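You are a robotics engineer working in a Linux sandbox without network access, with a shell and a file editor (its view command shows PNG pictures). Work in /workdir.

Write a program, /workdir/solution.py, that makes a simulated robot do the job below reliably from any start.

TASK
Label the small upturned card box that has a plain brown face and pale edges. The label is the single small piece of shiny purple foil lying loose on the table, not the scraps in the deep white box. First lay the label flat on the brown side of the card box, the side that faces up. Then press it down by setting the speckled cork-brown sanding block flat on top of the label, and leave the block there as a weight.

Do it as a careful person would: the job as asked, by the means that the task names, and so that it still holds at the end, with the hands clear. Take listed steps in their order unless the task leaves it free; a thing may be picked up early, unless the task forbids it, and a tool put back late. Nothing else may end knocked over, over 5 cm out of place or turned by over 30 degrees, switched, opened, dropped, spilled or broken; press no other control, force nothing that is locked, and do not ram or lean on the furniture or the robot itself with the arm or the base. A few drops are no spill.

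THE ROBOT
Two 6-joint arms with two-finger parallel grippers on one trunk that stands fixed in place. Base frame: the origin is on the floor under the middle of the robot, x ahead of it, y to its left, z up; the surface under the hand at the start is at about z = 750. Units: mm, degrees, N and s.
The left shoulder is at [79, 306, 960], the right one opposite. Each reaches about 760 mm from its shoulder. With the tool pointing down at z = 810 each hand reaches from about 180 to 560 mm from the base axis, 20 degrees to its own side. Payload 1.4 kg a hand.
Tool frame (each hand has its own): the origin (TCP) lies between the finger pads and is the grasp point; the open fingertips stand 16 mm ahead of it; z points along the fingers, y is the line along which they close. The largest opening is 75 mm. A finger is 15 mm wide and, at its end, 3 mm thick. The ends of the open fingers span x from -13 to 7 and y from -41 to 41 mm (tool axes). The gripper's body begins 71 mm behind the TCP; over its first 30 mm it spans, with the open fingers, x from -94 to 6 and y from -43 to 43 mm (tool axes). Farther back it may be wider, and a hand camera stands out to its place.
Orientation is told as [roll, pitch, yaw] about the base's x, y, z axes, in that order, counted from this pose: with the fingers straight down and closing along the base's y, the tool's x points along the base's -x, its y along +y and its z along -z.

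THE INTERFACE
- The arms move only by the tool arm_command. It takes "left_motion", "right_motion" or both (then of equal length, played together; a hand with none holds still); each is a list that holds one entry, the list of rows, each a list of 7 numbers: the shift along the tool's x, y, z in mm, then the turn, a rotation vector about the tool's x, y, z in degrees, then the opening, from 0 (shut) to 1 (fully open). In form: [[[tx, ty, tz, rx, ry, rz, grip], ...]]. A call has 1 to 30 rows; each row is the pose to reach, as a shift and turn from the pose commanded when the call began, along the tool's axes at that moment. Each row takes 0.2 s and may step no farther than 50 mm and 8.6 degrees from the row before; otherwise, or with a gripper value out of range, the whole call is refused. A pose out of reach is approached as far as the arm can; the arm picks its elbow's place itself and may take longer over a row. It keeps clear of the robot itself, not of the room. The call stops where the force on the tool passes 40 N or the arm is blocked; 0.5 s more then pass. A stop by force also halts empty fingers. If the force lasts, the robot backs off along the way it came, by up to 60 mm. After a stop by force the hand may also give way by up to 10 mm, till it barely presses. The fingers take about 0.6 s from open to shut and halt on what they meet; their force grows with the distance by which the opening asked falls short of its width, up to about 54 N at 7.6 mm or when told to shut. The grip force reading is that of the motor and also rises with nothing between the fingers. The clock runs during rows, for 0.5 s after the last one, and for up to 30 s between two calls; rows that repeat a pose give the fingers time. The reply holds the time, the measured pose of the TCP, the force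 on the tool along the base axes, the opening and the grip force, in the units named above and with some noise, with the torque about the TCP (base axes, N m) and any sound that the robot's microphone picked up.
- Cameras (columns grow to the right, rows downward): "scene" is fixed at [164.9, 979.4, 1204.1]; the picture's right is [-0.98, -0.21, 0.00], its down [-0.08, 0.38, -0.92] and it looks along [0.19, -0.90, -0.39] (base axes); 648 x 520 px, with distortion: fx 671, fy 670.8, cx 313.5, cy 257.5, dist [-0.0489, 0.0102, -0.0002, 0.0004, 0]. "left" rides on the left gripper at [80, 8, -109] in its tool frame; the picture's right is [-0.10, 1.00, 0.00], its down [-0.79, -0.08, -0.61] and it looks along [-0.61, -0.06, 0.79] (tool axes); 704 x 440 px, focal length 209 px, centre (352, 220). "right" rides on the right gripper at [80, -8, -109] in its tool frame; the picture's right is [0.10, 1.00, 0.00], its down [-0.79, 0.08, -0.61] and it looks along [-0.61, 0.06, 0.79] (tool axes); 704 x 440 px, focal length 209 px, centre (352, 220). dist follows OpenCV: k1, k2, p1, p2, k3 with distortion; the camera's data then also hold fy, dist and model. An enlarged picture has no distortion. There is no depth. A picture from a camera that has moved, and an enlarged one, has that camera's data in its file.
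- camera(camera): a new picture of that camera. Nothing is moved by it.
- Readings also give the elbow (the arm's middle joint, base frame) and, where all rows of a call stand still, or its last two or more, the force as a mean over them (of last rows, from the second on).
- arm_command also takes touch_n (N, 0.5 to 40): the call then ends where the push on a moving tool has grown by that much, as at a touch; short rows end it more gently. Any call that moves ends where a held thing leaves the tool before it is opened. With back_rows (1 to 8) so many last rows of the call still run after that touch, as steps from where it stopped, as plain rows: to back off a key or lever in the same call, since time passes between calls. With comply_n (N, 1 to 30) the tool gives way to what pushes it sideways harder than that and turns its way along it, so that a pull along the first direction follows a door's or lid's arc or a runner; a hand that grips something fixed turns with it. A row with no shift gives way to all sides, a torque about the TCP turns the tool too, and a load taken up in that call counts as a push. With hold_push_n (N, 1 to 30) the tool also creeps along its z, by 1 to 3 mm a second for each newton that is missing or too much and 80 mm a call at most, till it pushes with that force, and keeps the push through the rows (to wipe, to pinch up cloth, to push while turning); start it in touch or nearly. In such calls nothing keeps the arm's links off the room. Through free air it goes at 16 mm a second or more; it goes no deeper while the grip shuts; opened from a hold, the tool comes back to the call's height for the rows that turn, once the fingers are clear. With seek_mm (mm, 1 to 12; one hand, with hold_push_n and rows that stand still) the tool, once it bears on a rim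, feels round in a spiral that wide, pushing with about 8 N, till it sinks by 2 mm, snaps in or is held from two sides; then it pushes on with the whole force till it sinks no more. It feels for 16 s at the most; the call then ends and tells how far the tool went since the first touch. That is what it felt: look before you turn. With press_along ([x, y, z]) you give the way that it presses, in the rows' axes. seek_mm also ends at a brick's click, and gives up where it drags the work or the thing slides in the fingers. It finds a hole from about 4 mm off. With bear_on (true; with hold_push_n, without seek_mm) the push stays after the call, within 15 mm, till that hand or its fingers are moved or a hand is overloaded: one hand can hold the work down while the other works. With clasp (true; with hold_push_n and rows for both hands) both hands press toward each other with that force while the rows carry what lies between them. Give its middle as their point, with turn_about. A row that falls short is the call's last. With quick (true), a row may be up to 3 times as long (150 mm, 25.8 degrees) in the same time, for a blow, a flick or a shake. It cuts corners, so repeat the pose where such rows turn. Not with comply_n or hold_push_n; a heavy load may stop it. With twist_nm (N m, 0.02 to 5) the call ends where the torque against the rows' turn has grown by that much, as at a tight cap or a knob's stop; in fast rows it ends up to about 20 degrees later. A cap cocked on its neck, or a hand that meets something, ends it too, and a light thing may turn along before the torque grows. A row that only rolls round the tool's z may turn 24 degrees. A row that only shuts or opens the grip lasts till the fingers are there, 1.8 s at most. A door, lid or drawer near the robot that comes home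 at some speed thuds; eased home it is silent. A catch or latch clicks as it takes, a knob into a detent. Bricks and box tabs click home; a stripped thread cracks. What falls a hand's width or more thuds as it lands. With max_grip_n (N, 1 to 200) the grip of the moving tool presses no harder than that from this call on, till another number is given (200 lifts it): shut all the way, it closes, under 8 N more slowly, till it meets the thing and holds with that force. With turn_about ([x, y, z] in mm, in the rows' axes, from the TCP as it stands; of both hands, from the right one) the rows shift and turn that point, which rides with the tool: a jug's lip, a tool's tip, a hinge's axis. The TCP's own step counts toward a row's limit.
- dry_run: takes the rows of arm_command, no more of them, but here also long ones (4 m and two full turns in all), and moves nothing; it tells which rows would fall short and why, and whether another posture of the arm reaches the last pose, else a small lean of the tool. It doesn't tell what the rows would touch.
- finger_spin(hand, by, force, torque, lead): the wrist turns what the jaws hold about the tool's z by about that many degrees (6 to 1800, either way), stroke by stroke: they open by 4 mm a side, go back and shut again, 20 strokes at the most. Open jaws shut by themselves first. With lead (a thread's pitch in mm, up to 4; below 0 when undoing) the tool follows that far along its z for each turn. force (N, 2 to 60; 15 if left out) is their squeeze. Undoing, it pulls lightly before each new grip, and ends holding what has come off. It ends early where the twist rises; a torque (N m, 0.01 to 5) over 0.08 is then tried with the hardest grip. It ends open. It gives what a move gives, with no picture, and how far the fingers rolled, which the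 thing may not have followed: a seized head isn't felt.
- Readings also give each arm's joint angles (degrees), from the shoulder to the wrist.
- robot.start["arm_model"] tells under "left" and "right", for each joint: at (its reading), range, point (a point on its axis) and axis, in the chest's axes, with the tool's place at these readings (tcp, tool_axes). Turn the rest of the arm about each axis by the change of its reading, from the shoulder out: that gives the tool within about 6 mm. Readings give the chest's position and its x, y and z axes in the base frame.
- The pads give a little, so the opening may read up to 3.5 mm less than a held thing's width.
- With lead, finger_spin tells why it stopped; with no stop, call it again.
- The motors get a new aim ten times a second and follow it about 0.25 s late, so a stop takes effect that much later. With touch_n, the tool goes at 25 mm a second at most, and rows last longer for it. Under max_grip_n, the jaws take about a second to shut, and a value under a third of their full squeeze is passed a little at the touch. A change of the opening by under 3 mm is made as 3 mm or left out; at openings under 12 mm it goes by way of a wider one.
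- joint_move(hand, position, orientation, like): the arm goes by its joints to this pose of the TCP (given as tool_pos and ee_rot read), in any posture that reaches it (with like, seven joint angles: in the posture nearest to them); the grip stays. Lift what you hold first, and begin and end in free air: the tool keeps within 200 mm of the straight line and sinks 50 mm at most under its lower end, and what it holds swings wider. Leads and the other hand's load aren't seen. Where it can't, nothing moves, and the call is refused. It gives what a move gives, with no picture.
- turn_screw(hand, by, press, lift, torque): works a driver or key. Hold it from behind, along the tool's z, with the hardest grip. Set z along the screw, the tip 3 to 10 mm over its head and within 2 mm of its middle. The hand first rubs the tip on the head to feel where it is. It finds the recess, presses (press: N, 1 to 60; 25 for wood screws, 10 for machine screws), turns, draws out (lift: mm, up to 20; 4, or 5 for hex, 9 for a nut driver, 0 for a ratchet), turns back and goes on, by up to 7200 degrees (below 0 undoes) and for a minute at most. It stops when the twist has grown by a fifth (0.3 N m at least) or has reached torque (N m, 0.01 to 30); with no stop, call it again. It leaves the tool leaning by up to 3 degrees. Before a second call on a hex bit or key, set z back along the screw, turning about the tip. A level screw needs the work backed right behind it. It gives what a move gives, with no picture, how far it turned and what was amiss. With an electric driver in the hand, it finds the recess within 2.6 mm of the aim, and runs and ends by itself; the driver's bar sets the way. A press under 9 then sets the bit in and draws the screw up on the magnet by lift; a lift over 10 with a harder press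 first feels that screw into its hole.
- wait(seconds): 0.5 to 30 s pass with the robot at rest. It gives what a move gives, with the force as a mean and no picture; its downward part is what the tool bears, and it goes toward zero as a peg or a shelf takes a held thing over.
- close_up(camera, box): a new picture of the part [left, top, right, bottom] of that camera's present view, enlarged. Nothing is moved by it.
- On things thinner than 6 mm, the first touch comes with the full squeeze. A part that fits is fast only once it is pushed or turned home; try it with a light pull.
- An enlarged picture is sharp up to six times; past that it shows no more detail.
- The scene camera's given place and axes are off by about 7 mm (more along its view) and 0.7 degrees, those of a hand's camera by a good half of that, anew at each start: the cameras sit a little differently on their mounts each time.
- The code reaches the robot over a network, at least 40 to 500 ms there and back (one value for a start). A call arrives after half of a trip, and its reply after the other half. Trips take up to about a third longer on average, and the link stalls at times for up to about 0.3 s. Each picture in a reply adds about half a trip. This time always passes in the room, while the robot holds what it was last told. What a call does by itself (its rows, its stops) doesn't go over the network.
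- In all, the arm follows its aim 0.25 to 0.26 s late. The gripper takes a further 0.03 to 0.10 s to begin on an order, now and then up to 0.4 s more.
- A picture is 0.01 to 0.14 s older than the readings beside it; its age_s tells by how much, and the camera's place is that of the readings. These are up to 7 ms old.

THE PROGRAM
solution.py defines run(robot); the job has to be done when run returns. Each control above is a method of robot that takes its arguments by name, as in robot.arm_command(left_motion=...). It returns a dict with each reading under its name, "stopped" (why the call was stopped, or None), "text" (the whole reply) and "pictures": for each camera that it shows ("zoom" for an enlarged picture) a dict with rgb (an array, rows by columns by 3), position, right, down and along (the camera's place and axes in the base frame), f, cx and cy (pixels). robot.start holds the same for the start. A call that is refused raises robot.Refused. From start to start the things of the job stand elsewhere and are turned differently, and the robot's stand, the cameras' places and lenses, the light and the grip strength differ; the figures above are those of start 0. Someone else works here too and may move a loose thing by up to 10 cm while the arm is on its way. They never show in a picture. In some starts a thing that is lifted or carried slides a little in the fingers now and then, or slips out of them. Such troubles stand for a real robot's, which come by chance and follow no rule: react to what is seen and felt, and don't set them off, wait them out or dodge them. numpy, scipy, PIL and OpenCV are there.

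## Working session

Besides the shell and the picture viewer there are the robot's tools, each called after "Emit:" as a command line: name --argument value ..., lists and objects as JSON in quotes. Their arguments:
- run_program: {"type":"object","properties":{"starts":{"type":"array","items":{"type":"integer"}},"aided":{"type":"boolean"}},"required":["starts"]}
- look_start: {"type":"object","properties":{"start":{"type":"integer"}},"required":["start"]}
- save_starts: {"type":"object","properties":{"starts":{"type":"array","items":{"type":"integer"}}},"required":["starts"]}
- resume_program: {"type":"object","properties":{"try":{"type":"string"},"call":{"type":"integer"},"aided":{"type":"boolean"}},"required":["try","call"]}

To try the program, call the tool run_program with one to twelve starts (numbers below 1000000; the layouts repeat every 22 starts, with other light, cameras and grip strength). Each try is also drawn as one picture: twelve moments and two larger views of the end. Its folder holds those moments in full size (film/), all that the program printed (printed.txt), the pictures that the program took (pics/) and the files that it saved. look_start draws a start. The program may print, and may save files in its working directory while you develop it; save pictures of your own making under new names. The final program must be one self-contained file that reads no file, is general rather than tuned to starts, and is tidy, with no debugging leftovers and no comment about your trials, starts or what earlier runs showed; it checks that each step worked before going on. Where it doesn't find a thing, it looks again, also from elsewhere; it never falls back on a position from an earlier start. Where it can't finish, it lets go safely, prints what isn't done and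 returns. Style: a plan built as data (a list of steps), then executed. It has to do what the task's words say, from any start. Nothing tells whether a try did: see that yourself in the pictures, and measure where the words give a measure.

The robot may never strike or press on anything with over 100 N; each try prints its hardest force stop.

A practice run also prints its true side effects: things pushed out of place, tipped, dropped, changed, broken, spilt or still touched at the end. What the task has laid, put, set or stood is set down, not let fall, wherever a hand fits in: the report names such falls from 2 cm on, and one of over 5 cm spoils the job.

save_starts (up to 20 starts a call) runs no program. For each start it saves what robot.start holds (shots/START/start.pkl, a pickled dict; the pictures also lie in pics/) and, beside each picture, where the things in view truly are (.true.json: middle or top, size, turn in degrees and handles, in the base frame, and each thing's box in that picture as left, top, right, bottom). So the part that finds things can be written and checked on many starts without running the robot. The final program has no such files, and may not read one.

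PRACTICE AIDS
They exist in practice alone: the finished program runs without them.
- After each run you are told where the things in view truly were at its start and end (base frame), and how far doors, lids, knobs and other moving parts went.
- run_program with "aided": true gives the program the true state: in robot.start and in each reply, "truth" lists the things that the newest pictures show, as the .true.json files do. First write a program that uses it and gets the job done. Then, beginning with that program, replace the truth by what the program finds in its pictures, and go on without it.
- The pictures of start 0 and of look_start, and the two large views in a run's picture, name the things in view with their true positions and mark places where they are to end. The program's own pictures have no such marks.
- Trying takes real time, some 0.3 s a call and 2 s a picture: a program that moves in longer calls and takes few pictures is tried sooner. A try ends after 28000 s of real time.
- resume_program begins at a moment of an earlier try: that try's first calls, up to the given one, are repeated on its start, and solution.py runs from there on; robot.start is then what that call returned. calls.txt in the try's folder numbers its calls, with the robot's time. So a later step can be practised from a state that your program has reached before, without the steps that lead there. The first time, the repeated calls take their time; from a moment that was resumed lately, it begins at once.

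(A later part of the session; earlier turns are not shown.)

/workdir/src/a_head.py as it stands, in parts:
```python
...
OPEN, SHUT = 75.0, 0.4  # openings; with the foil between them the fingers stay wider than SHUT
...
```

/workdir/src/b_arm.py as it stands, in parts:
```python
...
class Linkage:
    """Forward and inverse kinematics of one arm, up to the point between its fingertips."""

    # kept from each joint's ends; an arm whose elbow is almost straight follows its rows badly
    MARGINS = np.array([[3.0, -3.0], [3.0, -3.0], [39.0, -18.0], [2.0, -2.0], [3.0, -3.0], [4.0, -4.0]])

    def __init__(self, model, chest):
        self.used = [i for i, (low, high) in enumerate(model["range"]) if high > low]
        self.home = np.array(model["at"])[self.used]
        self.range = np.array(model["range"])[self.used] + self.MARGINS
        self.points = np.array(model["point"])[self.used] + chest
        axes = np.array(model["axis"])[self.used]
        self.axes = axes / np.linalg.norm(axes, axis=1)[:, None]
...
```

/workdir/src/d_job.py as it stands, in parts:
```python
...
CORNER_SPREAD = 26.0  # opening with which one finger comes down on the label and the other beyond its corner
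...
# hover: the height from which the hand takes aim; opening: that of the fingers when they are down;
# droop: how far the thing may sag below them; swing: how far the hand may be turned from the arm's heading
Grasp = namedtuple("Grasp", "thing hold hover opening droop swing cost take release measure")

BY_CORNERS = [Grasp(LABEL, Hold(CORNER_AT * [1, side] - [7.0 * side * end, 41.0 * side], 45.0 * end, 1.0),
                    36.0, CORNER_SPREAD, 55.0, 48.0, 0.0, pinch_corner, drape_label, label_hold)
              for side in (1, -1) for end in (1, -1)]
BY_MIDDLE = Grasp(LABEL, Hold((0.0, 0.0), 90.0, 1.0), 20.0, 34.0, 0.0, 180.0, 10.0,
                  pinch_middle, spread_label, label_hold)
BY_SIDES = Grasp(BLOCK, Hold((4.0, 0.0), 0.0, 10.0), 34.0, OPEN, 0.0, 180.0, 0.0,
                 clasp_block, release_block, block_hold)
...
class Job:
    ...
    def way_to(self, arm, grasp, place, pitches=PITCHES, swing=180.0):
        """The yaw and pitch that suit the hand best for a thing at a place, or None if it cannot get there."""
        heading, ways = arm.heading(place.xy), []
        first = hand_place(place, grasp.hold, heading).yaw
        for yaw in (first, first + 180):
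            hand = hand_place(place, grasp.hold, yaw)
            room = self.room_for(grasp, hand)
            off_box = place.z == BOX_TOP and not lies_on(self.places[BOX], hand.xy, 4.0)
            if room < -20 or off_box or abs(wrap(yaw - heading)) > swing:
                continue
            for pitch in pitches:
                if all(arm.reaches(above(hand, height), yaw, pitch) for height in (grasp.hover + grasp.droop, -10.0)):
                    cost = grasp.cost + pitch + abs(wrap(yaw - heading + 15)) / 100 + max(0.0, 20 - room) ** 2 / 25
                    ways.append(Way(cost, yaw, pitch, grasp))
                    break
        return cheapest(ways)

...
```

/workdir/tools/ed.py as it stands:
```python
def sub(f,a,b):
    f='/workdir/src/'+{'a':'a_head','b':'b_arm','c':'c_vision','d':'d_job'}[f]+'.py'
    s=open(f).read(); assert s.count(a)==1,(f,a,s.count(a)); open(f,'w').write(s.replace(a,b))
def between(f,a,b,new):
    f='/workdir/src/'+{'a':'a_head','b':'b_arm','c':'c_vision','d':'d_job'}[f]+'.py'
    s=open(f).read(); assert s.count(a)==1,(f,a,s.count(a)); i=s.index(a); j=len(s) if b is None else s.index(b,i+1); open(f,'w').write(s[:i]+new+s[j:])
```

```bash
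cd /workdir && cat src/c_vision.py; cat tools/ways.py; cat tools/s3.sh; cat tools/build.sh; cat tools/dev.py
```

```text
# ---------------------------------------------------------------- seeing

def grown(mask, radius):
    disc = cv2.getStructuringElement(cv2.MORPH_ELLIPSE, (2 * radius + 1, 2 * radius + 1))
    return cv2.dilate(mask.astype(np.uint8), disc) > 0


def shrunk(mask, radius):
    return ~grown(~mask, radius)


def table_grid(cell):
    """Points all over the work area, as rows along x and columns along y."""
    return np.stack(np.meshgrid(*(np.arange(*span, cell) for span in WORK_AREA.T), indexing="ij"), axis=-1)


class View:
    """A picture of a hand's camera, sorted into colours, with the geometry to measure in it."""

    FINGERTIP = (6.5, 1.9, -0.5)  # the corner that the camera sees: tool x, y beyond the opening, z

    def __init__(self, arm, picture):
        self.arm, self.joints = arm, arm.joints
        self.focal, self.centre = picture["f"], np.array([picture["cx"], picture["cy"]])
        self.shape = picture["rgb"].shape[:2]
        rgb = cv2.GaussianBlur(picture["rgb"].astype(np.float32), (0, 0), 0.8) + 2
        rgb /= self._white(rgb)
        red, green, blue = np.log(rgb).transpose(2, 0, 1)
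        self.brightness = rgb.max(axis=2)
        self.purple = (red - green > 0.3) & (blue - green > 0.3) & (self.brightness > 0.1)
        self.brown = ((red - blue > 0.45) & (red - green > 0.19) & (red - green < 0.52) & (green - blue > 0.12)
                      & (green - blue < 0.75) & (self.brightness > 0.3))
        self.pale = (np.abs(red - blue) < 0.45) & (self.brightness > 0.38) & ~self.purple
        self.cloth = self.pale & (np.abs(red - blue) < 0.22) & (np.abs(red - green) < 0.12)
        self.dark = (self.brightness <= 0.38) & (np.abs(red - blue) < 0.45) & ~self.purple
        grain = cv2.medianBlur(cv2.cornerMinEigenVal(red, 7), 5)
        self.speckled = self.brown & (grain > 0.018 ** 2) & ~grown(self.purple, 7)
        self.hidden = self.dark.copy()
        if arm.load is None and arm.width > OPEN - 2:
            self._learn_mount()

    def hide(self, thing, place):
        """Leave out of account the part of the picture that a thing covers."""
        self.hidden |= grown(self.region(cuboid(thing, place)), 8)

    def _white(self, rgb):
        """Colour of the tablecloth, against which all other colours are judged."""
        samples = self.sample(rgb, table_grid(10.0), TABLE_Z).reshape(-1, 3)
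        samples = samples[samples.min(axis=1) > 25]
        tint = np.log(samples[:, :2] / samples[:, 1:])
        samples = samples[(np.abs(tint - [-0.04, 0.0]) < 0.15).all(axis=1)]
        if len(samples) > 60:
            self.arm.white = np.median(samples[samples[:, 1] > 0.65 * np.percentile(samples[:, 1], 95)], axis=0)
        return np.percentile(rgb, 85, axis=(0, 1)) if self.arm.white is None else self.arm.white

    def camera(self, bias=None):
        position, axes = self.arm.pose(self.joints, bias)
        return position + axes @ self.arm.calibration.mount, axes @ self.arm.calibration.camera_axes

    def project(self, points, bias=None):
        origin, axes = self.camera(bias)
        local = (np.asarray(points) - origin) @ axes
        return self.centre + self.focal * local[..., :2] / np.maximum(local[..., 2:], 1.0)

    def on_level(self, pixels, z):
        """Where the lines of sight through these pixels meet a level plane."""
        origin, axes = self.camera()
        rays = np.c_[(pixels - self.centre) / self.focal, np.ones(len(pixels))] @ axes.T
        return origin[:2] + rays[:, :2] * (z - origin[2]) / np.minimum(rays[:, 2:], -1e-3)

    def sample(self, image, grid, z):
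        """The image as a map from above, of a level plane; 0 where the picture does not show it."""
        pixels = self.project(np.dstack([grid, np.full(grid.shape[:2], z)])).astype(np.float32)
        return cv2.remap(image.astype(np.float32), np.clip(pixels, -9, 9999), None, cv2.INTER_LINEAR)

    def region(self, points):
        """Mask of what a convex body with these corners covers."""
        mask = np.zeros(self.shape, np.uint8)
        cv2.fillConvexPoly(mask, np.int32(np.round(np.clip(hull(self.project(points)), -9999, 9999))), 1)
        return mask > 0

    def _learn_mount(self):
        """Find how the camera sits on the hand from where it sees the two fingertips."""
        calibration, equations, values = self.arm.calibration, [], []
        right, down, along = calibration.camera_axes.T
        for side in (-1, 1):
            x, outward, z = self.FINGERTIP
            tip = np.array([x, side * (self.arm.width / 2 + outward), z]) - calibration.nominal_mount
            pixel = self._fingertip(self.centre + self.focal * np.array([tip @ right, tip @ down]) / (tip @ along))
            if pixel is None:
                return
            for axis, slope in zip((right, down), (pixel - self.centre) / self.focal):
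                equations.append(axis - slope * along)
                values.append(equations[-1] @ tip)
        shift = np.linalg.lstsq(np.array(equations), np.array(values), rcond=None)[0]
        if np.linalg.norm(shift) < 15 and np.abs(np.array(equations) @ shift - values).max() < 0.8:
            calibration.mount_shifts.append(shift)

    def _fingertip(self, near, reach=26, zoom=4):
        """The point of the dark finger that rises into a window round `near`, if it stands out clearly."""
        left, top = np.int32(near) - reach
        window = np.s_[top:top + 2 * reach, left:left + 2 * reach]
        light = cv2.resize(np.where(self.purple, 1.0, self.brightness)[window], None, fx=zoom, fy=zoom,
                           interpolation=cv2.INTER_CUBIC)
        level = 0.5 * (np.percentile(light[-8 * zoom:], 8) + np.percentile(light, 60))
        labels = cv2.connectedComponents((light < level).astype(np.uint8), connectivity=4)[1]
        rising = labels[-1][labels[-1] > 0]
        if level < 0.3 or not len(rising):
            return None
        rows, columns = np.nonzero(labels == np.bincount(rising).argmax())
        end, neck = columns[rows < rows.min() + 2 * zoom], columns[rows < rows.min() + 9 * zoom]
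        if not 2 * zoom < rows.min() < (2 * reach - 10) * zoom or np.ptp(end) > 8 * zoom or np.ptp(neck) > 17 * zoom:
            return None
        return np.array([left, top]) + (np.array([end.mean(), rows.min() - 0.5]) + 0.5) / zoom - 0.5


def outline_points(thing, place):
    """Corners of the part of a thing that shows as one brown patch."""
    if thing is BOX:
        return rectangle(place, BOX.length - 2 * PALE_EDGE, BOX.width - 2 * PALE_EDGE, BOX.height)
    return cuboid(thing, place)


def likely_places(view, thing, patch, z, count=5, cell=4.0):
    """Places where a map from above shows a patch of the size of the thing's top."""
    grid = table_grid(cell)
    votes = np.where(patch | view.purple & (thing is BOX), 1.0, -1.0)
    seen = view.sample(np.where(view.hidden, 0.0, votes), grid, z + thing.height)
    span = np.arange(-88.0, 89.0, cell)
    around = np.stack(np.meshgrid(span, span, indexing="ij"), axis=-1)
    yaws, scores = np.arange(0.0, 180.0, 7.5), []
    for yaw in yaws:
        out = (np.abs(offset_in(Place(0.0, yaw, z), around)) - [thing.length / 2, thing.width / 2]).max(axis=-1)
        inside, ring = out < -2, (out > 2) & (out < 14)
        kernel = inside / inside.sum() - 0.7 * ring / ring.sum()
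        scores.append(cv2.filter2D(seen, -1, kernel, borderType=cv2.BORDER_CONSTANT))
    best, best_yaw = np.max(scores, axis=0), yaws[np.argmax(scores, axis=0)]
    camera = view.camera()[0]
    best[np.linalg.norm(grid - camera[:2], axis=-1) > 3 * (camera[2] - z - thing.height)] = 0  # seen too aslant
    for _ in range(count):
        index = np.unravel_index(best.argmax(), best.shape)
        if best[index] < 0.5:
            return
        yield Place(grid[index], best_yaw[index], z)
        best[np.linalg.norm(grid - grid[index], axis=-1) < 45] = 0


Fit = namedtuple("Fit", "place bias spread support doubt")


def fit_outline(view, thing, patch, edge, guess, play):
    """Fit the thing's outline, and with it the hand's bias, to the edge of the patch found at `guess`.

    `play` is how far the bias may have changed since it was learnt: lean about and across the heading, height.
    `support` is the share of the outline that lies on that edge, `doubt` the share in plain view that does not.
    """
    calibration = view.arm.calibration
    labels = cv2.connectedComponents(patch.astype(np.uint8), connectivity=4)[1]
    covered = np.bincount(labels[view.region(outline_points(thing, guess)) & patch], minlength=1)
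    if covered.max() < 150:
        return None
    patch = np.isin(labels, np.flatnonzero(covered > 0.15 * covered.max()))
    contours = cv2.findContours(patch.astype(np.uint8), cv2.RETR_EXTERNAL, cv2.CHAIN_APPROX_NONE)[0]
    points = np.vstack(contours)[:, 0]
    points = points[edge[points[:, 1], points[:, 0]]].astype(float)
    origin, axes = view.camera()
    per_mm = view.focal / max(40.0, ([*guess.xy, guess.z + thing.height] - origin) @ axes[:, 2])

    def outline(state):
        return hull(view.project(outline_points(thing, Place(state[:2], state[2], guess.z)), state[3:]))

    def misfit(state, chosen):
        return beyond(outline(state), chosen).max(axis=1) + 0.45

    start = np.r_[guess.xy, guess.yaw, calibration.bias]
    prior = np.diag([30.0 ** -2, 30.0 ** -2, 20.0 ** -2, 0, 0, 0])
    prior[3:, 3:] = np.linalg.inv(calibration.spread + np.diag(play) ** 2)
    state, noise = start.copy(), 0.35 if thing is BOX else 1.2 if guess.z == TABLE_Z else 3.5
    for gate in (14, 11, 8, 6, 4, 3, 2, 1.5, 1.5):
        gate = max(gate * per_mm, 2.0, min(3 * noise, 5.0))
        chosen = points[np.abs(misfit(state, points)) < gate]
        if len(chosen) < 30:
            return None
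        errors = misfit(state, chosen)
        slopes = np.column_stack([(misfit(state + 0.01 * unit, chosen) - errors) / 0.01 for unit in np.eye(6)])
        weights = 16 / (len(chosen) * max(noise, gate / 6) ** 2) / (1 + (3 * errors / gate) ** 2)
        information = slopes.T @ (weights[:, None] * slopes) + prior
        state = state - np.linalg.solve(information, slopes.T @ (weights * errors) + prior @ (state - start))

    place, corners = Place(state[:2], state[2], guess.z), outline(state)
    if np.abs(corners).max() > 3000:
        return None
    rim = np.vstack([np.linspace(a, b, int(distance(a, b) / 2) + 2)
                     for a, b in zip(corners, np.roll(corners, -1, axis=0))])
    on_edge = np.linalg.norm(rim[:, None] - chosen, axis=-1).min(axis=1) < 2 + noise + 0.5 * per_mm
    pixels = np.clip(np.int32(np.round(rim)), 0, np.subtract(view.shape[::-1], 1))
    in_view = ~blind_spots(view)[pixels[:, 1], pixels[:, 0]]
    inside = np.zeros(view.shape, np.uint8)
    cv2.fillConvexPoly(inside, np.int32(corners), 1)
    inside = shrunk(inside > 0, 3) & ~grown(view.hidden | view.purple, 3)
    if not inside.any() or thing is BLOCK and view.speckled[inside].mean() < 0.2:
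        return None
    unfilled = 1 - patch[inside].mean()
    return Fit(place, state[3:], np.linalg.inv(information)[3:, 3:], on_edge.mean(),
               max((in_view & ~on_edge).mean(), unfilled))


def blind_spots(view):
    """Where an outline cannot be judged: beside what is hidden or purple, and at the picture's border."""
    blind = grown(view.hidden | view.purple, 3)
    blind[:3] = blind[-3:] = blind[:, :3] = blind[:, -3:] = True
    return blind


def fit_solid(view, thing, z, expected=None):
    """The best fit of the box or the block, or None. Where it is expected, a smaller part of its outline will do."""
    if z > TABLE_Z:  # only its speckle tells the block from the brown face under it
        patch, edge = shrunk(grown(view.speckled, 2), 2), ~blind_spots(view)
    else:
        patch, edge = view.brown, grown(view.pale, 3) & ~blind_spots(view)
    patch = grown(shrunk(patch & ~view.hidden, 1), 1)
    plays = [SLIDING] if thing is view.arm.load else [DRIFT, JUMP]
    fit = expected and expected.z == z and fit_outline(view, thing, patch, edge, expected, plays[0])
    if fit and fit.support > 0.3 and fit.doubt < 0.25 * fit.support:
        return fit
    guesses = list(likely_places(view, thing, patch, z))
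    for play in plays:
        fits = [fit_outline(view, thing, patch, edge, guess, play) for guess in guesses]
        fits = [fit for fit in fits if fit and fit.support > 0.6 and fit.doubt < 0.25]
        if fits:
            return max(fits, key=lambda fit: fit.support - fit.doubt)
    return None


def find_solid(view, thing, expected=None):
    """The place of the box or the block on the table, or None. The hand's calibration learns from it."""
    fit = fit_solid(view, thing, TABLE_Z, expected)
    if fit is None:
        return None
    calibration, hand_xy = view.arm.calibration, view.arm.pose(view.joints)[0][:2]
    calibration.bias, calibration.spread = fit.bias, fit.spread
    twist = calibration.twist
    if fit.support > 0.6:
        calibration.learn_twist(thing, hand_xy, fit.place)
    twist = calibration.twist - twist
    return Place(hand_xy + spin(twist)[:2, :2] @ (fit.place.xy - hand_xy), fit.place.yaw + twist, fit.place.z)


def lies_on(box, xy, margin=0.0):
    return bool((np.abs(offset_in(box, xy)) < [BOX.length / 2 - margin, BOX.width / 2 - margin]).all())


def find_block_on(view, box, expected=None):
    """The place of the block if it stands on the box, or None."""
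    if (view.speckled & ~view.hidden & view.region(outline_points(BOX, box))).sum() < 400:
        return None
    fit = fit_solid(view, BLOCK, BOX_TOP, expected)
    return fit.place if fit and lies_on(box, fit.place.xy) else None


Sheet = namedtuple("Sheet", "place length width outline openness")  # openness: the share of its area that it covers


def purple_patches(view):
    """Outlines of the purple patches that lie by themselves in full view; scraps among other foils do not."""
    purple = view.purple & ~view.hidden
    count, labels = cv2.connectedComponents(grown(purple, 3).astype(np.uint8))
    at_border = np.r_[labels[0], labels[-1], labels[:, 0], labels[:, -1]]
    for index in np.setdiff1d(np.flatnonzero(np.bincount(labels[purple], minlength=count) >= 30), at_border):
        patch = (labels == index) & purple
        ring = grown(patch, 9) & ~grown(patch, 4) & ~view.hidden & ~purple
        if ring.any() and (view.pale | view.brown)[ring].mean() > 0.8:
            yield hull(np.argwhere(patch)[:, ::-1]).astype(float)


def sheet_on(view, pixels, z):
    """The sheet that has this outline in the picture, if it lies at the height z."""
    outline = hull(view.on_level(pixels, z + LABEL.height)).astype(np.float32)
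    middle, sides, yaw = cv2.minAreaRect(outline)
    place = Place(np.array(middle), yaw + (90 if sides[1] > sides[0] else 0), z)
    return Sheet(place, max(sides), min(sides), outline, cv2.contourArea(outline) / (LABEL.length * LABEL.width))


def find_label(view, box, expected=None):
    """The purple sheet on the box or on the table, or None. Folds of the cloth may part it into several patches."""
    patches, sheets = list(purple_patches(view)), []
    for pixels in patches:
        z = BOX_TOP if box and lies_on(box, sheet_on(view, pixels, BOX_TOP).place.xy) else TABLE_Z
        for other in patches:
            if sheet_on(view, np.vstack([pixels, other]), z).length < 1.2 * LABEL.length:
                pixels = np.vstack([pixels, other])
        sheet = sheet_on(view, pixels, z)
        in_area = (np.clip(sheet.place.xy, *WORK_AREA) == sheet.place.xy).all()
        if in_area and sheet.width > 0.35 * LABEL.width and 0.5 < sheet.length / LABEL.length < 1.5:
            sheets.append(sheet)
    sheet = max(sheets, key=lambda sheet: sheet.openness, default=None)
    if sheet and expected and sheet.length < 0.85 * LABEL.length:  # so creased that either side may be the long one
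        if abs(wrap(sheet.place.yaw - expected.yaw, 180)) > 45:
            return sheet._replace(place=moved(sheet.place, (0.0, 0.0), 90.0), length=sheet.width, width=sheet.length)
    return sheet


def foil_beside(view, block, cell=2.0):
    """The place of the foil that shows round the block on the box, or None if there is next to none."""
    grid = table_grid(cell)
    foil = grid[(view.sample(view.purple, grid, BOX_TOP) > 0.5) & (np.linalg.norm(grid - block.xy, axis=-1) < 130)]
    return block._replace(xy=foil.mean(axis=0)) if len(foil) * cell ** 2 > 0.1 * LABEL.length * LABEL.width else None


def label_offset(view):
    """The middle of the foil round the fingertips, as seen from them, or None if there is none."""
    hand = view.arm.place
    near = view.region(cuboid(LABEL._replace(length=100.0, width=110.0), hand))
    pixels = np.argwhere(view.purple & near)[:, ::-1]
    if len(pixels) < 100:
        return None
    extent = offset_in(hand, sheet_on(view, hull(pixels).astype(float), hand.z).outline)
    return (extent.min(axis=0) + extent.max(axis=0)) / 2


def label_hold(view):
    """How the label lies between the fingertips, or None if it is not there."""
    arm, offset = view.arm, label_offset(view)
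    if offset is None or arm.width < SHUT:
        return None
    return arm.hold if arm.grasp.droop else arm.hold._replace(offset=offset)


def block_hold(view):
    """How the block lies in the fingers, or None if they are empty."""
    arm = view.arm
    if abs(arm.width - (BLOCK.width - 2)) > 5:
        return None
    expected = held_place(arm.place, arm.hold)
    fit = fit_solid(view, BLOCK, expected.z, expected)
    if fit is None or distance(fit.place.xy, expected.xy) > 30:
        return arm.hold
    slid = fit.bias[2] - arm.calibration.bias[2]
    return arm.hold._replace(offset=(offset_in(arm.place, fit.place.xy)[0], 0.0), below=arm.hold.below + slid)


exec(open('/workdir/tools/replay.py').read())
import glob,json
for s in range(22):
    st=pickle.load(open(f'/workdir/shots/{s}/start.pkl','rb')); job=Job(Fake(st)); T={}
    for f in glob.glob(f'/workdir/shots/{s}/**/*.true.json',recursive=True):
        d=json.load(open(f)); d=d if isinstance(d,list) else d.get('things',d)
        for t in d:
            k={'offcut of foil':LABEL,'upturned card box':BOX,'sanding block':BLOCK}.get(t['name'])
            if k and t['centre'][2]<900: T[k]=t
    if len(T)<3: print(s,'missing',set(TH.values())-set(T)); continue
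    job.places={k:tplace(k,t) for k,t in T.items()}; L=job.places[LABEL]=job.places[LABEL]._replace(z=TABLE_Z)
    job.sheet=Sheet(L,68,48,rectangle(L,68,48)[:,:2],1); C=np.array(T[LABEL]['own_corners'])[:,:2]; out=[]
    t0=time.time(); W=sorted(filter(None,job.ways_to_label(job.left)),key=lambda w:w.cost); t0=time.time()-t0
    for w in W:
        h=hand_place(L,w.grasp.hold,w.yaw); lay=job.way_to(job.left,w.grasp,face_of(job.places[BOX]))
        out.append('%s %.1f p%d r%.0f rel%.0f/%s'%('mid' if w.grasp is BY_MIDDLE else 'c%d'%np.linalg.norm(C-h.xy,axis=1).argmin(),w.cost,w.pitch,job.room_for(w.grasp,h),wrap(w.yaw-job.left.heading(h.xy)),lay and int(lay.pitch)))
    print(s,' | '.join(out),'%.1fs'%t0)
for d in "$@"; do echo "--- $d"; grep -E "####|Trace|Error" $d/dev.txt | sed -E 's/^ *[0-9]+ +[0-9.]+ #+//; s/foil//; s/Setback//; s/ card\[.*ft\[(.*)\]$/ ft \1/; s/ sand\[.*//; s/ out.*push/ push/' | grep -vE "withdrawn| pick \[| set  |smoo" | cut -c1-100 | uniq; done
#!/bin/sh
cd /workdir
cat src/a_head.py src/b_arm.py src/c_vision.py src/d_job.py > solution.py
[ "$1" = dev ] && cat tools/dev.py $2 >> solution.py
python3 -m py_compile solution.py && wc -l solution.py


# ================= DEV WRAPPER =================
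import pickle, time, traceback
np.set_printoptions(precision=1, suppress=True, linewidth=220, sign=' ')
_L = open('dev.txt', 'w'); _LOG = []; _VIEWS = []; _S = dict(truth={}, t=0, n=0)
def _p(*a):
    print('%3d %5.1f' % (_S['n'], _S['t']), *a, file=_L, flush=True)
def _lyaw(t):
    c = np.array(t['own_corners']); return bearing((c[2] - c[1] + c[3] - c[0])[:2])
def _truth(o):
    for t in o.get('truth') or []:
        if t['name'] == 'offcut of foil' and t['centre'][2] > 900 and t['centre'][0] > 380 and t['centre'][1] < -100: continue
        for k, th in (('offcut of foil', LABEL), ('upturned card box', BOX), ('sanding block', BLOCK)):
            if t['name'] == k: _S['truth'][th] = t
def _tr(th):
    t = _S['truth'].get(th)
    if not t: return ''
    if th is LABEL:
        c = t.get('own_corners') or t.get('corners') or []
        c = np.array(c); y = bearing((c[2] - c[1] + c[3] - c[0])[:2])
        return 'foil%s L%.0f/%.0f W%.0f/%.0f y%.0f z%s o%.2f' % ([int(q) for q in t['centre']], distance(c[0,:2],c[3,:2]), distance(c[1,:2],c[2,:2]), distance(c[0,:2],c[1,:2]), distance(c[2,:2],c[3,:2]), y, [int(q) for q in c[:,2] - c[:,2].min()], t.get('lies_open'))
    return '%s%s y%s ft%s' % (th.name[:4], t['centre'], t.get('yaw'), t.get('foot_top_z'))
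class _Robot:
    def __init__(s, r): s.r = r; s.start = r.start; s.Refused = r.Refused; _truth(r.start); _LOG.append(dict(r.start))
    def __getattr__(s, n):
        def f(**k):
            o = getattr(s.r, n)(**k); _S['n'] += 1; _S['t'] = o.get('t', _S['t']); _truth(o); _S['last'] = o
            _LOG.append({**o, 'call': (n, k)}); return o
        return f
def _wrap(cls, name, after):
    f = getattr(cls, name) if not isinstance(cls, dict) else cls[name]
    def g(*a, **k):
        r = f(*a, **k); after(r, *a, **k); return r
    if isinstance(cls, dict): cls[name] = g
    else: setattr(cls, name, g)
def _F(a): return np.array(_S['last'][a.side + '_ft_force'])
_wrap(Arm, 'move', lambda r, a, p, yaw=None, pace=36, **o: _p(a.side[0], 'move' + (' TOUCH %s ' % r + str(_S['last']['stopped'])[:150] + _tr(LABEL) if o else ''), np.array(p, float), 'y%.0f p%.0f v%d' % (a.yaw, a.pitch, pace), 'err', a.position - p, 'dy%.1f' % (0 if yaw is None else wrap(a.yaw - yaw)), 'F', _F(a), 'w%.1f' % a.width, _tr(a.load) if a.load else ''))
_fl = Arm._fly
def _fly(a, p, y, v):
    _mv = a.move; box = []
    def mv(*x, **k):
        r = _mv(*x, **k); box.append((r, a.aim.copy())); return r
    a.move = mv
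    try: _fl(a, p, y, v)
    finally: del a.move
    ang = np.linalg.norm(rotation_vector(a.pose()[1] @ a.pose(box[0][0])[1].T))
    if not np.allclose(box[0][1], a.aim): _p('#### RESYNC', a.position, np.array(p), 'ang%.1f' % ang)
    elif ang > 1.2: _p('   ang%.1f' % ang)
Arm._fly = _fly
_wrap(Arm, 'grip', lambda r, a, *o: _p(a.side[0], 'grip', o[-1], 'w', a.width, 'F', _F(a)[2], a.position, _tr(LABEL), _tr(BLOCK)))
_wrap(Calibration, 'learn_height', lambda r, c, a, b: _p('   learn_height', c.bias))
_wrap(Arm, '_play', lambda r, a, aims, o: len(aims) == 1 and _p('    step z%.1f' % a.position[2], 'F', _F(a), _tr(BLOCK), _tr(LABEL)[:20]))
_wrap(Job, 'withdraw', lambda r, j, a, t: _p('####   withdrawn', _tr(t)))
def _note(r, job, view):
    a = view.arm; c = a.calibration; s = ''
    for th, pl in r.items():
        t = _S['truth'].get(th)
        s += ' %s' % th.name[:4] + (str(np.r_[pl.xy - t['centre'][:2], wrap(pl.yaw - (_lyaw(t) if th is LABEL else t['yaw']) - (90 if th is BOX else 0), 180)]) if t else '@' + str(np.r_[pl.xy, pl.yaw])) + ('^' if pl.z > 760 else '')
    _p(a.side[0], 'LOOK', s, 'len%.0f o%.2f' % (job.sheet.length, job.sheet.openness) if LABEL in r else '', '| b', c.bias, 'sd', np.sqrt(np.diag(c.spread)), 'tw%.1f' % c.twist, 'm', c.mount - c.nominal_mount, len(c.mount_shifts), ('hold %s %.1f' % (np.array(a.hold.offset), a.hold.below)) if a.hold else '')
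_wrap(Job, 'note', _note)
_vi = View.__init__
def _vinit(v, arm, pic):
    import copy
    c = arm.calibration
    _VIEWS.append(dict(n=_S['n'], side=arm.side, pic=pic, joints=arm.joints.copy(), width=arm.width, pitch=arm.pitch, load=arm.load and arm.load.name, hold=arm.hold and tuple(arm.hold), white=arm.white,
                       cal={k: copy.deepcopy(x) for k, x in c.__dict__.items() if k != 'sightings'}, truth={k.name: x for k, x in _S['truth'].items()},
                       places={k.name: tuple(x) for k, x in _S['job'].places.items()} if 'job' in _S else {}))
    _vi(v, arm, pic)
View.__init__ = _vinit
_ji = Job.__init__
def _jinit(j, r):
    _ji(j, r); _S['job'] = j
Job.__init__ = _jinit
def _step(s):
    def act(job, *a):
        _p('=====', s.name)
        try:
            s.action(job, *a)
            if s.name[:3] in ('pic', 'lay', 'set', 'smo'): _p('####', s.name[:4], _tr(LABEL), _tr(BLOCK) if s.name[:3] == 'set' else '')
        except Exception as e:
            _p('####!!!!!', s.name, repr(e), _tr(LABEL)); raise
    return s._replace(action=act)
PLAN[:] = [_step(s) for s in PLAN]
_run = run
def run(robot):
    try: _run(_Robot(robot))
    except Exception: traceback.print_exc(); _p(traceback.format_exc())
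    finally:
        _p('#### END', 't%.0f' % _S['t'], _tr(LABEL), _tr(BOX), _tr(BLOCK))
        pickle.dump(dict(start={k: v for k, v in _LOG[0].items()}, views=_VIEWS, log=[{k: v for k, v in o.items() if k != 'pictures'} for o in _LOG]), open('dev.pkl', 'wb'))
_bd = Arm.bear_down
def _bear(a, hand, push, search=12.0):
    _bd(a, hand, push, search)
    t = _S['truth'].get(LABEL)
    if t and a.opening > 5:
        C = np.array(t['own_corners']); k = np.linalg.norm(C[:, :2] - a.position[:2], axis=1).argmin(); out = -np.sign(offset_in(a.place, t['centre'][:2])[1])
        _p('#### DOWN c%d' % k, offset_in(a.place, C[k, :2]) * [1, out], 'h%.0f out%d roll%.1f push%.0f F%.0f p%d rel%.0f' % (C[k, 2] - hand.z + 1, out, a.roll, push, _F(a)[2], a.pitch, wrap(a.yaw - a.heading(a.position))))
Arm.bear_down = _bear
_wrap(Arm, 'grip', lambda r, a, *o: o[-1] == 0 and _p('#### SHUT w%.1f' % a.width, _tr(LABEL)))
_wrap(Arm, 'let_go', lambda r, a, *o: o[-1] < 20 and _p('#### LETGO', _tr(LABEL)))
```

```bash
cd /workdir && cp -r src src_v6 && python3 tools/ways.py > /tmp/w_before.txt; PYTHONPATH=tools python3 - <<'E'
from ed import *
sub('b','[39.0, -18.0], [2.0, -2.0]','[39.0, -18.0], [2.0, -7.0]')
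sub('d','''# droop: how far the thing may sag below them; swing: how far the hand may be turned from the arm's heading
Grasp = namedtuple("Grasp", "thing hold hover opening droop swing cost take release measure")''','''# droop: how far the thing may sag below them; swing: how far the hand may be turned from the arm's heading;
# room: the least that it needs beside the other things
Grasp = namedtuple("Grasp", "thing hold hover opening droop swing room cost take release measure")''')
sub('d','36.0, CORNER_SPREAD, 55.0, 48.0, 0.0, pinch_corner','36.0, CORNER_SPREAD, 55.0, 48.0, 0.0, 0.0, pinch_corner')
sub('d','20.0, 34.0, 0.0, 180.0, 10.0,','20.0, 34.0, 0.0, 180.0, -20.0, 10.0,')
sub('d','34.0, OPEN, 0.0, 180.0, 0.0,','34.0, OPEN, 0.0, 180.0, -20.0, 0.0,')
sub('d','if room < -20 or off_box','if room < grasp.room or off_box')
E
sh tools/build.sh dev; python3 tools/ways.py > /tmp/w_after.txt; paste -d'\n' /tmp/w_before.txt /tmp/w_after.txt | cut -c1-170
```

```text
1449 solution.py
0 c3 0.2 p0 r100 rel-6/0 | c1 0.2 p0 r37 rel10/0 | mid 10.3 p0 r46 rel-43/0 0.1s
0 c3 0.2 p0 r100 rel-6/3 | c1 0.2 p0 r37 rel10/0 | mid 10.3 p0 r46 rel-43/0 0.1s
1 c3 0.5 p0 r57 rel30/0 | c1 3.5 p0 r11 rel39/0 | mid 10.0 p0 r42 rel-11/0 0.1s
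1 c3 0.5 p0 r57 rel30/0 | c1 3.5 p0 r11 rel39/0 | mid 10.0 p0 r42 rel-11/0 0.0s
2 c3 0.2 p0 r39 rel0/0 | c1 0.2 p0 r98 rel13/0 | mid 10.2 p0 r92 rel-38/0 0.1s
2 c3 0.2 p0 r39 rel0/0 | c1 0.2 p0 r98 rel13/0 | mid 10.2 p0 r92 rel-38/0 0.1s
3 c3 0.3 p0 r93 rel5/0 | c1 0.3 p0 r72 rel15/0 | mid 10.2 p0 r100 rel-35/0 0.1s
3 c3 0.3 p0 r93 rel5/0 | c1 0.3 p0 r72 rel15/0 | mid 10.2 p0 r100 rel-35/0 0.0s
4 c3 0.5 p0 r46 rel25/0 | mid 19.8 p0 r4 rel-15/0 | c1 50.2 p0 r-15 rel35/0 0.1s
4 c3 0.5 p0 r46 rel25/0 | mid 19.8 p0 r4 rel-15/0 0.0s
5 c3 0.5 p0 r48 rel30/0 | mid 10.1 p0 r24 rel-9/0 0.1s
5 c3 0.5 p0 r48 rel30/0 | mid 10.1 p0 r24 rel-9/0 0.0s
6 c1 0.3 p0 r70 rel25/0 | c3 1.5 p0 r15 rel14/0 | mid 10.1 p0 r60 rel-25/0 0.1s
6 c1 0.3 p0 r70 rel25/0 | c3 1.5 p0 r15 rel14/0 | mid 10.1 p0 r60 rel-25/0 0.1s
7 c1 0.2 p0 r30 rel10/0 | mid 10.3 p0 r28 rel-43/0 0.1s
7 c1 0.2 p0 r30 rel10/0 | mid 10.3 p0 r28 rel-43/0 0.0s
8 mid 47.5 p0 r-10 rel-48/0 | c3 53.5 p0 r-17 rel-9/0 0.0s
8 mid 47.5 p0 r-10 rel-48/0 0.0s
9 c1 0.2 p0 r44 rel10/0 | c3 0.5 p0 r17 rel-6/0 | mid 10.3 p0 r59 rel-43/0 0.1s
9 c1 0.2 p0 r44 rel10/0 | c3 0.5 p0 r17 rel-6/0 | mid 10.3 p0 r59 rel-43/0 0.1s
10 c3 0.2 p0 r20 rel-6/0 | mid 12.9 p0 r12 rel-43/0 | c1 37.6 p0 r-11 rel10/0 0.0s
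10 c3 0.2 p0 r20 rel-6/0 | mid 12.9 p0 r12 rel-43/0 0.0s
11 c3 0.3 p0 r71 rel14/0 | c1 0.3 p0 r26 rel25/0 | mid 10.1 p0 r55 rel-25/0 0.1s
11 c3 0.3 p0 r71 rel14/0 | c1 0.3 p0 r26 rel25/0 | mid 10.1 p0 r55 rel-25/0 0.1s
12 c1 0.5 p0 r65 rel37/0 | c3 1.3 p0 r15 rel24/0 | mid 10.0 p0 r58 rel-14/0 0.0s
12 c1 0.5 p0 r65 rel37/0 | c3 1.3 p0 r15 rel24/0 | mid 10.0 p0 r58 rel-14/0 0.0s
13 c3 0.5 p0 r73 rel24/0 | c1 0.5 p0 r41 rel37/0 | mid 10.0 p0 r65 rel-14/0 0.0s
13 c3 0.5 p0 r73 rel24/0 | c1 0.5 p0 r41 rel37/0 | mid 10.0 p0 r65 rel-14/0 0.1s
14 c1 0.2 p0 r31 rel13/0 | mid 10.2 p0 r39 rel-38/0 | c3 24.6 p0 r-5 rel0/0 0.0s
14 c1 0.2 p0 r31 rel13/0 | mid 10.2 p0 r39 rel-38/0 0.0s
15 c3 0.2 p0 r76 rel0/0 | c1 0.2 p0 r71 rel13/0 | mid 10.2 p0 r96 rel-38/0 0.1s
15 c3 0.2 p0 r76 rel0/0 | c1 0.2 p0 r71 rel13/0 | mid 10.2 p0 r96 rel-38/0 0.1s
16 c3 0.3 p0 r62 rel14/0 | c1 0.3 p0 r82 rel25/0 | mid 10.1 p0 r100 rel-25/0 0.1s
16 c3 0.3 p0 r62 rel14/0 | c1 0.3 p0 r82 rel25/0 | mid 10.1 p0 r100 rel-25/0 0.1s
17 c3 0.5 p0 r89 rel24/0 | c1 0.5 p0 r55 rel37/0 | mid 10.0 p0 r72 rel-14/0 0.1s
17 c3 0.5 p0 r89 rel24/0 | c1 0.5 p0 r55 rel37/0 | mid 10.0 p0 r72 rel-14/0 0.1s
18 c3 0.2 p0 r75 rel-6/0 | c1 0.2 p0 r47 rel10/0 | mid 10.3 p0 r66 rel-43/0 0.1s
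18 c3 0.2 p0 r75 rel-6/0 | c1 0.2 p0 r47 rel10/0 | mid 10.3 p0 r66 rel-43/0 0.1s
19 c3 0.2 p0 r100 rel0/0 | c1 0.2 p0 r84 rel13/0 | mid 10.2 p0 r99 rel-38/0 0.1s
19 c3 0.2 p0 r100 rel0/0 | c1 0.2 p0 r84 rel13/0 | mid 10.2 p0 r99 rel-38/0 0.1s
20 c3 0.0 p0 r67 rel-26/0 | c1 0.0 p0 r27 rel-11/0 | mid 10.5 p0 r42 rel-64/0 0.1s
20 c3 0.0 p0 r67 rel-26/0 | c1 0.0 p0 r27 rel-11/0 | mid 10.5 p0 r42 rel-64/0 0.1s
21 c3 0.2 p0 r94 rel0/0 | c1 0.2 p0 r20 rel13/0 | mid 10.2 p0 r57 rel-38/0 0.1s
21 c3 0.2 p0 r94 rel0/0 | c1 0.2 p0 r20 rel13/0 | mid 10.2 p0 r57 rel-38/0 0.0s
```

Emit:
run_program --starts '[74,77,80,81,82,83,84,85,86,87]' --aided true

```text
start 74: the program ran to its end; ended at 251 s after 167 calls; force stops 0; side effects: none; picture: runs/052_start74/film.png
truly, at the start (base frame, mm): offcut of foil middle [425.0, 205.0, 754.0], its own corners [[383.0, 211.0, 761.0], [406.0, 169.0, 754.0], [467.0, 200.0, 756.0], [442.0, 241.0, 760.0]], 100% lying open; upturned card box middle [437.0, 332.0, 784.0], turned -3.0 degrees; sanding block middle [432.0, 104.0, 765.0], turned 85.0 degrees; free end of the tape middle [383.0, -178.0, 828.0], slid to 0.0 (shut 0.0, open 45.0); wooden box middle [419.0, 630.0, 846.0], turned 159.0 degrees; swivel lid middle [423.0, 646.0, 851.0], turned to -0.0 degrees (shut 0.0, open 135.0); swivel lid middle [356.0, 662.0, 810.0], turned to -0.0 degrees (shut 0.0, open 135.0); wooden box middle [357.0, 678.0, 809.0], turned 169.0 degrees; tape roll middle [467.0, -176.0, 808.0], turned to 0.0 degrees (shut 0.0, open 360.0); swivel lid middle [358.0, 696.0, 809.0], turned to 0.0 degrees (shut 0.0, open 135.0); red tape dispenser middle [455.0, -176.0, 798.0], turned -89.0 degrees; wooden box middle [460.0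, 677.0, 823.0], turned -70.0 degrees; wooden box middle [359.0, 712.0, 809.0], turned 173.0 degrees; swivel lid middle [390.0, 721.0, 827.0], turned to -0.0 degrees (shut 0.0, open 135.0); wooden box middle [406.0, 723.0, 827.0], turned -82.0 degrees; swivel lid middle [598.0, 343.0, 780.0], turned to 128.7 degrees (shut 0.0, open 135.0)
truly, at the end (base frame, mm): upturned card box middle [437.0, 332.0, 784.0], turned -3.0 degrees; sanding block middle [441.0, 332.0, 834.0], turned -104.0 degrees; free end of the tape middle [383.0, -178.0, 828.0], slid to 0.0 (shut 0.0, open 45.0); red gift box lid middle [436.0, -366.0, 783.0], turned -93.0 degrees; small patterned box middle [432.0, -247.0, 758.0], turned -92.0 degrees; tape roll middle [467.0, -176.0, 808.0], turned to 0.0 degrees (shut 0.0, open 360.0); red tape dispenser middle [455.0, -176.0, 798.0], turned -89.0 degrees; lattice lid middle [465.0, -569.0, 784.0], turned to -0.0 degrees (shut 0.0, open 100.0); lattice incense box middle [465.0, -568.0, 765.0], turned -5.0 degrees; wooden pot middle [540.0, 188.0, 758.0], turned -50.0 degrees; swivel lid middle [598.0, 343.0, 780.0], turned to 128.7 degrees (shut 0.0, open 135.0); wooden pot middle [598.0, 278.0, 761.0], turned -80.0 degrees; wooden box middle [600.0, 255.0, 763.0], turned -86.0 degrees; ribbon reel middle [633.0, -268.0, 774.0], turned -90.0 degrees; ribbon reel middle [638.0, -361.0, 774.0], turned -70.0 degrees; swivel lid middle [547.0, 656.0, 866.0], turned to -0.0 degrees (shut 0.0, open 135.0)
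truly, parts that move: free end of the tape slides from 0 (shut) to 45 (open) mm: 0 at the start, 0 to 0 on the way, 0 at the end; swivel lid turns from 0 (shut) to 135 (open) degrees: -0 at the start, -0 to -0 on the way, -0 at the end; swivel lid turns from 0 (shut) to 135 (open) degrees: -0 at the start, -0 to -0 on the way, -0 at the end; tape roll turns from 0 (shut) to 360 (open) degrees: 0 at the start, 0 to 0 on the way, 0 at the end; swivel lid turns from 0 (shut) to 135 (open) degrees: 0 at the start, 0 to 0 on the way, 0 at the end; swivel lid turns from 0 (shut) to 135 (open) degrees: -0 at the start, -0 to -0 on the way, -0 at the end; swivel lid turns from 0 (shut) to 135 (open) degrees: 128.7 at the start, 128.7 to 128.7 on the way, 128.7 at the end; swivel lid turns from 0 (shut) to 135 (open) degrees: -0 at the start, -0 to -0 on the way, -0 at the end
pick up the label: the fingertips slid over the label
Done: the label lies on the box, under the sanding block.

start 77: the program ran to its end; ended at 235 s after 123 calls; force stops 0; side effects: none; picture: runs/052_start77/film.png
truly, at the start (base frame, mm): offcut of foil middle [375.0, 55.0, 754.0], its own corners [[333.0, 61.0, 761.0], [356.0, 19.0, 754.0], [417.0, 50.0, 756.0], [392.0, 91.0, 760.0]], 100% lying open; upturned card box middle [323.0, 273.0, 784.0], turned -3.0 degrees; sanding block middle [416.0, -98.0, 765.0], turned -73.0 degrees; swivel lid middle [547.0, 193.0, 780.0], turned to 128.7 degrees (shut 0.0, open 135.0); wooden pot middle [490.0, 38.0, 758.0], turned -50.0 degrees; wooden pot middle [548.0, 128.0, 761.0], turned -80.0 degrees; wooden box middle [550.0, 105.0, 763.0], turned -86.0 degrees; free end of the tape middle [333.0, -328.0, 828.0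], slid to 0.0 (shut 0.0, open 45.0); wooden box middle [369.0, 480.0, 846.0], turned 159.0 degrees; tape roll middle [417.0, -326.0, 808.0], turned to 0.0 degrees (shut 0.0, open 360.0); swivel lid middle [373.0, 496.0, 851.0], turned to -0.0 degrees (shut 0.0, open 135.0); red tape dispenser middle [405.0, -326.0, 798.0], turned -89.0 degrees; swivel lid middle [306.0, 512.0, 810.0], turned to -0.0 degrees (shut 0.0, open 135.0); swivel lid middle [497.0, 506.0, 866.0], turned to -0.0 degrees (shut 0.0, open 135.0); wooden pot middle [636.0, -150.0, 783.0], turned 123.0 degrees; wooden box middle [497.0, 506.0, 849.0], turned -157.0 degrees
truly, at the end (base frame, mm): upturned card box middle [323.0, 273.0, 784.0], turned -3.0 degrees; sanding block middle [326.0, 271.0, 834.0], turned -85.0 degrees; free end of the tape middle [333.0, -328.0, 828.0], slid to 0.0 (shut 0.0, open 45.0); wooden box middle [369.0, 480.0, 846.0], turned 159.0 degrees; swivel lid middle [373.0, 496.0, 851.0], turned to -0.0 degrees (shut 0.0, open 135.0); tape roll middle [417.0, -326.0, 808.0], turned to 0.0 degrees (shut 0.0, open 360.0); swivel lid middle [306.0, 512.0, 810.0], turned to -0.0 degrees (shut 0.0, open 135.0); red tape dispenser middle [405.0, -326.0, 798.0], turned -89.0 degrees; wooden box middle [307.0, 528.0, 809.0], turned 169.0 degrees; small patterned box middle [382.0, -397.0, 758.0], turned -92.0 degrees; red gift box lid middle [386.0, -516.0, 783.0], turned -93.0 degrees; offcut of foil middle [561.0, -466.0, 933.0], its own corners [[522.0, -427.0, 920.0], [549.0, -521.0, 932.0], [602.0, -505.0, 946.0], [576.0, -413.0, 927.0]], 100% lying open; ball of spoilt foil middle [547.0, -495.0, 911.0], turned -74.0 degrees; ball of spoilt foil middle [566.0, -543.0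, 910.0], turned 67.0 degrees; swivel lid middle [547.0, 193.0, 780.0], turned to 128.7 degrees (shut 0.0, open 135.0); ribbon reel middle [583.0, -418.0, 774.0], turned -90.0 degrees
truly, parts that move: swivel lid turns from 0 (shut) to 135 (open) degrees: 128.7 at the start, 128.7 to 128.7 on the way, 128.7 at the end; free end of the tape slides from 0 (shut) to 45 (open) mm: 0 at the start, 0 to 0 on the way, 0 at the end; tape roll turns from 0 (shut) to 360 (open) degrees: 0 at the start, 0 to 0 on the way, 0 at the end; swivel lid turns from 0 (shut) to 135 (open) degrees: -0 at the start, -0 to -0 on the way, -0 at the end; swivel lid turns from 0 (shut) to 135 (open) degrees: -0 at the start, -0 to -0 on the way, -0 at the end; swivel lid turns from 0 (shut) to 135 (open) degrees: -0 at the start, -0 to -0 on the way, -0 at the end; swivel lid turns from 0 (shut) to 135 (open) degrees: 128.7 at the start, 128.7 to 128.7 on the way, 128.7 at the end; swivel lid turns from 0 (shut) to 135 (open) degrees: 0 at the start, 0 to 0 on the way, 0 at the end
bring the block within reach: the sanding block has gone from under the hand
Done: the label lies on the box, under the sanding block.

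start 80: the program ran to its end; ended at 105 s after 65 calls; force stops 0; side effects: none; picture: runs/052_start80/film.png
truly, at the start (base frame, mm): offcut of foil middle [375.0, 155.0, 754.0], its own corners [[333.0, 161.0, 761.0], [356.0, 119.0, 754.0], [417.0, 150.0, 756.0], [392.0, 191.0, 760.0]], 100% lying open; upturned card box middle [335.0, 264.0, 784.0], turned 93.0 degrees; sanding block middle [349.0, -8.0, 765.0], turned -86.0 degrees; free end of the tape middle [333.0, -228.0, 828.0], slid to 0.0 (shut 0.0, open 45.0); tape roll middle [417.0, -226.0, 808.0], turned to 0.0 degrees (shut 0.0, open 360.0); red tape dispenser middle [405.0, -226.0, 798.0], turned -88.0 degrees; swivel lid middle [547.0, 293.0, 780.0], turned to 128.7 degrees (shut 0.0, open 135.0); wooden pot middle [490.0, 138.0, 758.0], turned -50.0 degrees; small patterned box middle [382.0, -297.0, 758.0], turned -92.0 degrees; wooden box middle [369.0, 580.0, 846.0], turned 159.0 degrees; wooden pot middle [548.0, 228.0, 761.0], turned -80.0 degrees; wooden box middle [550.0, 205.0, 763.0], turned -86.0 degrees; swivel lid middle [373.0, 596.0, 851.0], turned to -0.0 degrees (shut 0.0, open 135.0); ball of spoilt foil middle [549.0, -306.0, 910.0], turned 98.0 degrees; swivel lid middle [306.0, 612.0, 810.0], turned to -0.0 degrees (shut 0.0, open 135.0); wooden pot middle [636.0, -50.0, 783.0], turned 123.0 degrees
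truly, at the end (base frame, mm): upturned card box middle [335.0, 264.0, 784.0], turned 93.0 degrees; sanding block middle [334.0, 267.0, 834.0], turned 20.0 degrees; free end of the tape middle [333.0, -228.0, 828.0], slid to 0.0 (shut 0.0, open 45.0); swivel lid middle [547.0, 293.0, 780.0], turned to 128.7 degrees (shut 0.0, open 135.0); red gift box lid middle [386.0, -416.0, 783.0], turned -93.0 degrees; wooden pot middle [490.0, 138.0, 758.0], turned -50.0 degrees; tape roll middle [417.0, -226.0, 808.0], turned to 0.0 degrees (shut 0.0, open 360.0); small patterned box middle [382.0, -297.0, 758.0], turned -92.0 degrees; wooden pot middle [548.0, 228.0, 761.0], turned -80.0 degrees; wooden box middle [550.0, 205.0, 763.0], turned -86.0 degrees; red tape dispenser middle [405.0, -226.0, 798.0], turned -88.0 degrees; wooden box middle [369.0, 580.0, 846.0], turned 159.0 degrees; swivel lid middle [373.0, 596.0, 851.0], turned to -0.0 degrees (shut 0.0, open 135.0); swivel lid middle [306.0, 612.0, 810.0], turned to -0.0 degrees (shut 0.0, open 135.0); swivel lid middle [497.0, 606.0, 866.0], turned to -0.0 degrees (shut 0.0, open 135.0); wooden box middle [497.0, 606.0, 849.0], turned -157.0 degrees
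truly, parts that move: free end of the tape slides from 0 (shut) to 45 (open) mm: 0 at the start, 0 to 0 on the way, 0 at the end; tape roll turns from 0 (shut) to 360 (open) degrees: 0 at the start, 0 to 0 on the way, 0 at the end; swivel lid turns from 0 (shut) to 135 (open) degrees: 128.7 at the start, 128.7 to 128.7 on the way, 128.7 at the end; swivel lid turns from 0 (shut) to 135 (open) degrees: -0 at the start, -0 to -0 on the way, -0 at the end; swivel lid turns from 0 (shut) to 135 (open) degrees: -0 at the start, -0 to -0 on the way, -0 at the end; swivel lid turns from 0 (shut) to 135 (open) degrees: 128.7 at the start, 128.7 to 128.7 on the way, 128.7 at the end; swivel lid turns from 0 (shut) to 135 (open) degrees: -0 at the start, -0 to -0 on the way, -0 at the end
take the hands clear: the left arm cannot get near [ 356.  277.  975.]
take the hands clear: the left arm cannot get near [ 356.  277.  975.]
take the hands clear: the left arm cannot get near [ 356.  277.  975.]
take the hands clear: the left arm cannot get near [ 356.  277.  975.]
take the hands clear: the left arm cannot get near [ 356.  277.  975.]
take the hands clear: the left arm cannot get near [ 356.  277.  975.]
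take the hands clear: the left arm cannot get near [ 356.  277.  975.]
take the hands clear: the left arm cannot get near [ 356.  277.  975.]
take the hands clear: the left arm cannot get near [ 356.  277.  975.]
take the hands clear: the left arm cannot get near [ 356.  277.  975.]
take the hands clear: the left arm cannot get near [ 356.  277.  975.]
take the hands clear: the left arm cannot get near [ 356.  277.  975.]
take the hands clear: the left arm cannot get near [ 356.  277.  975.]
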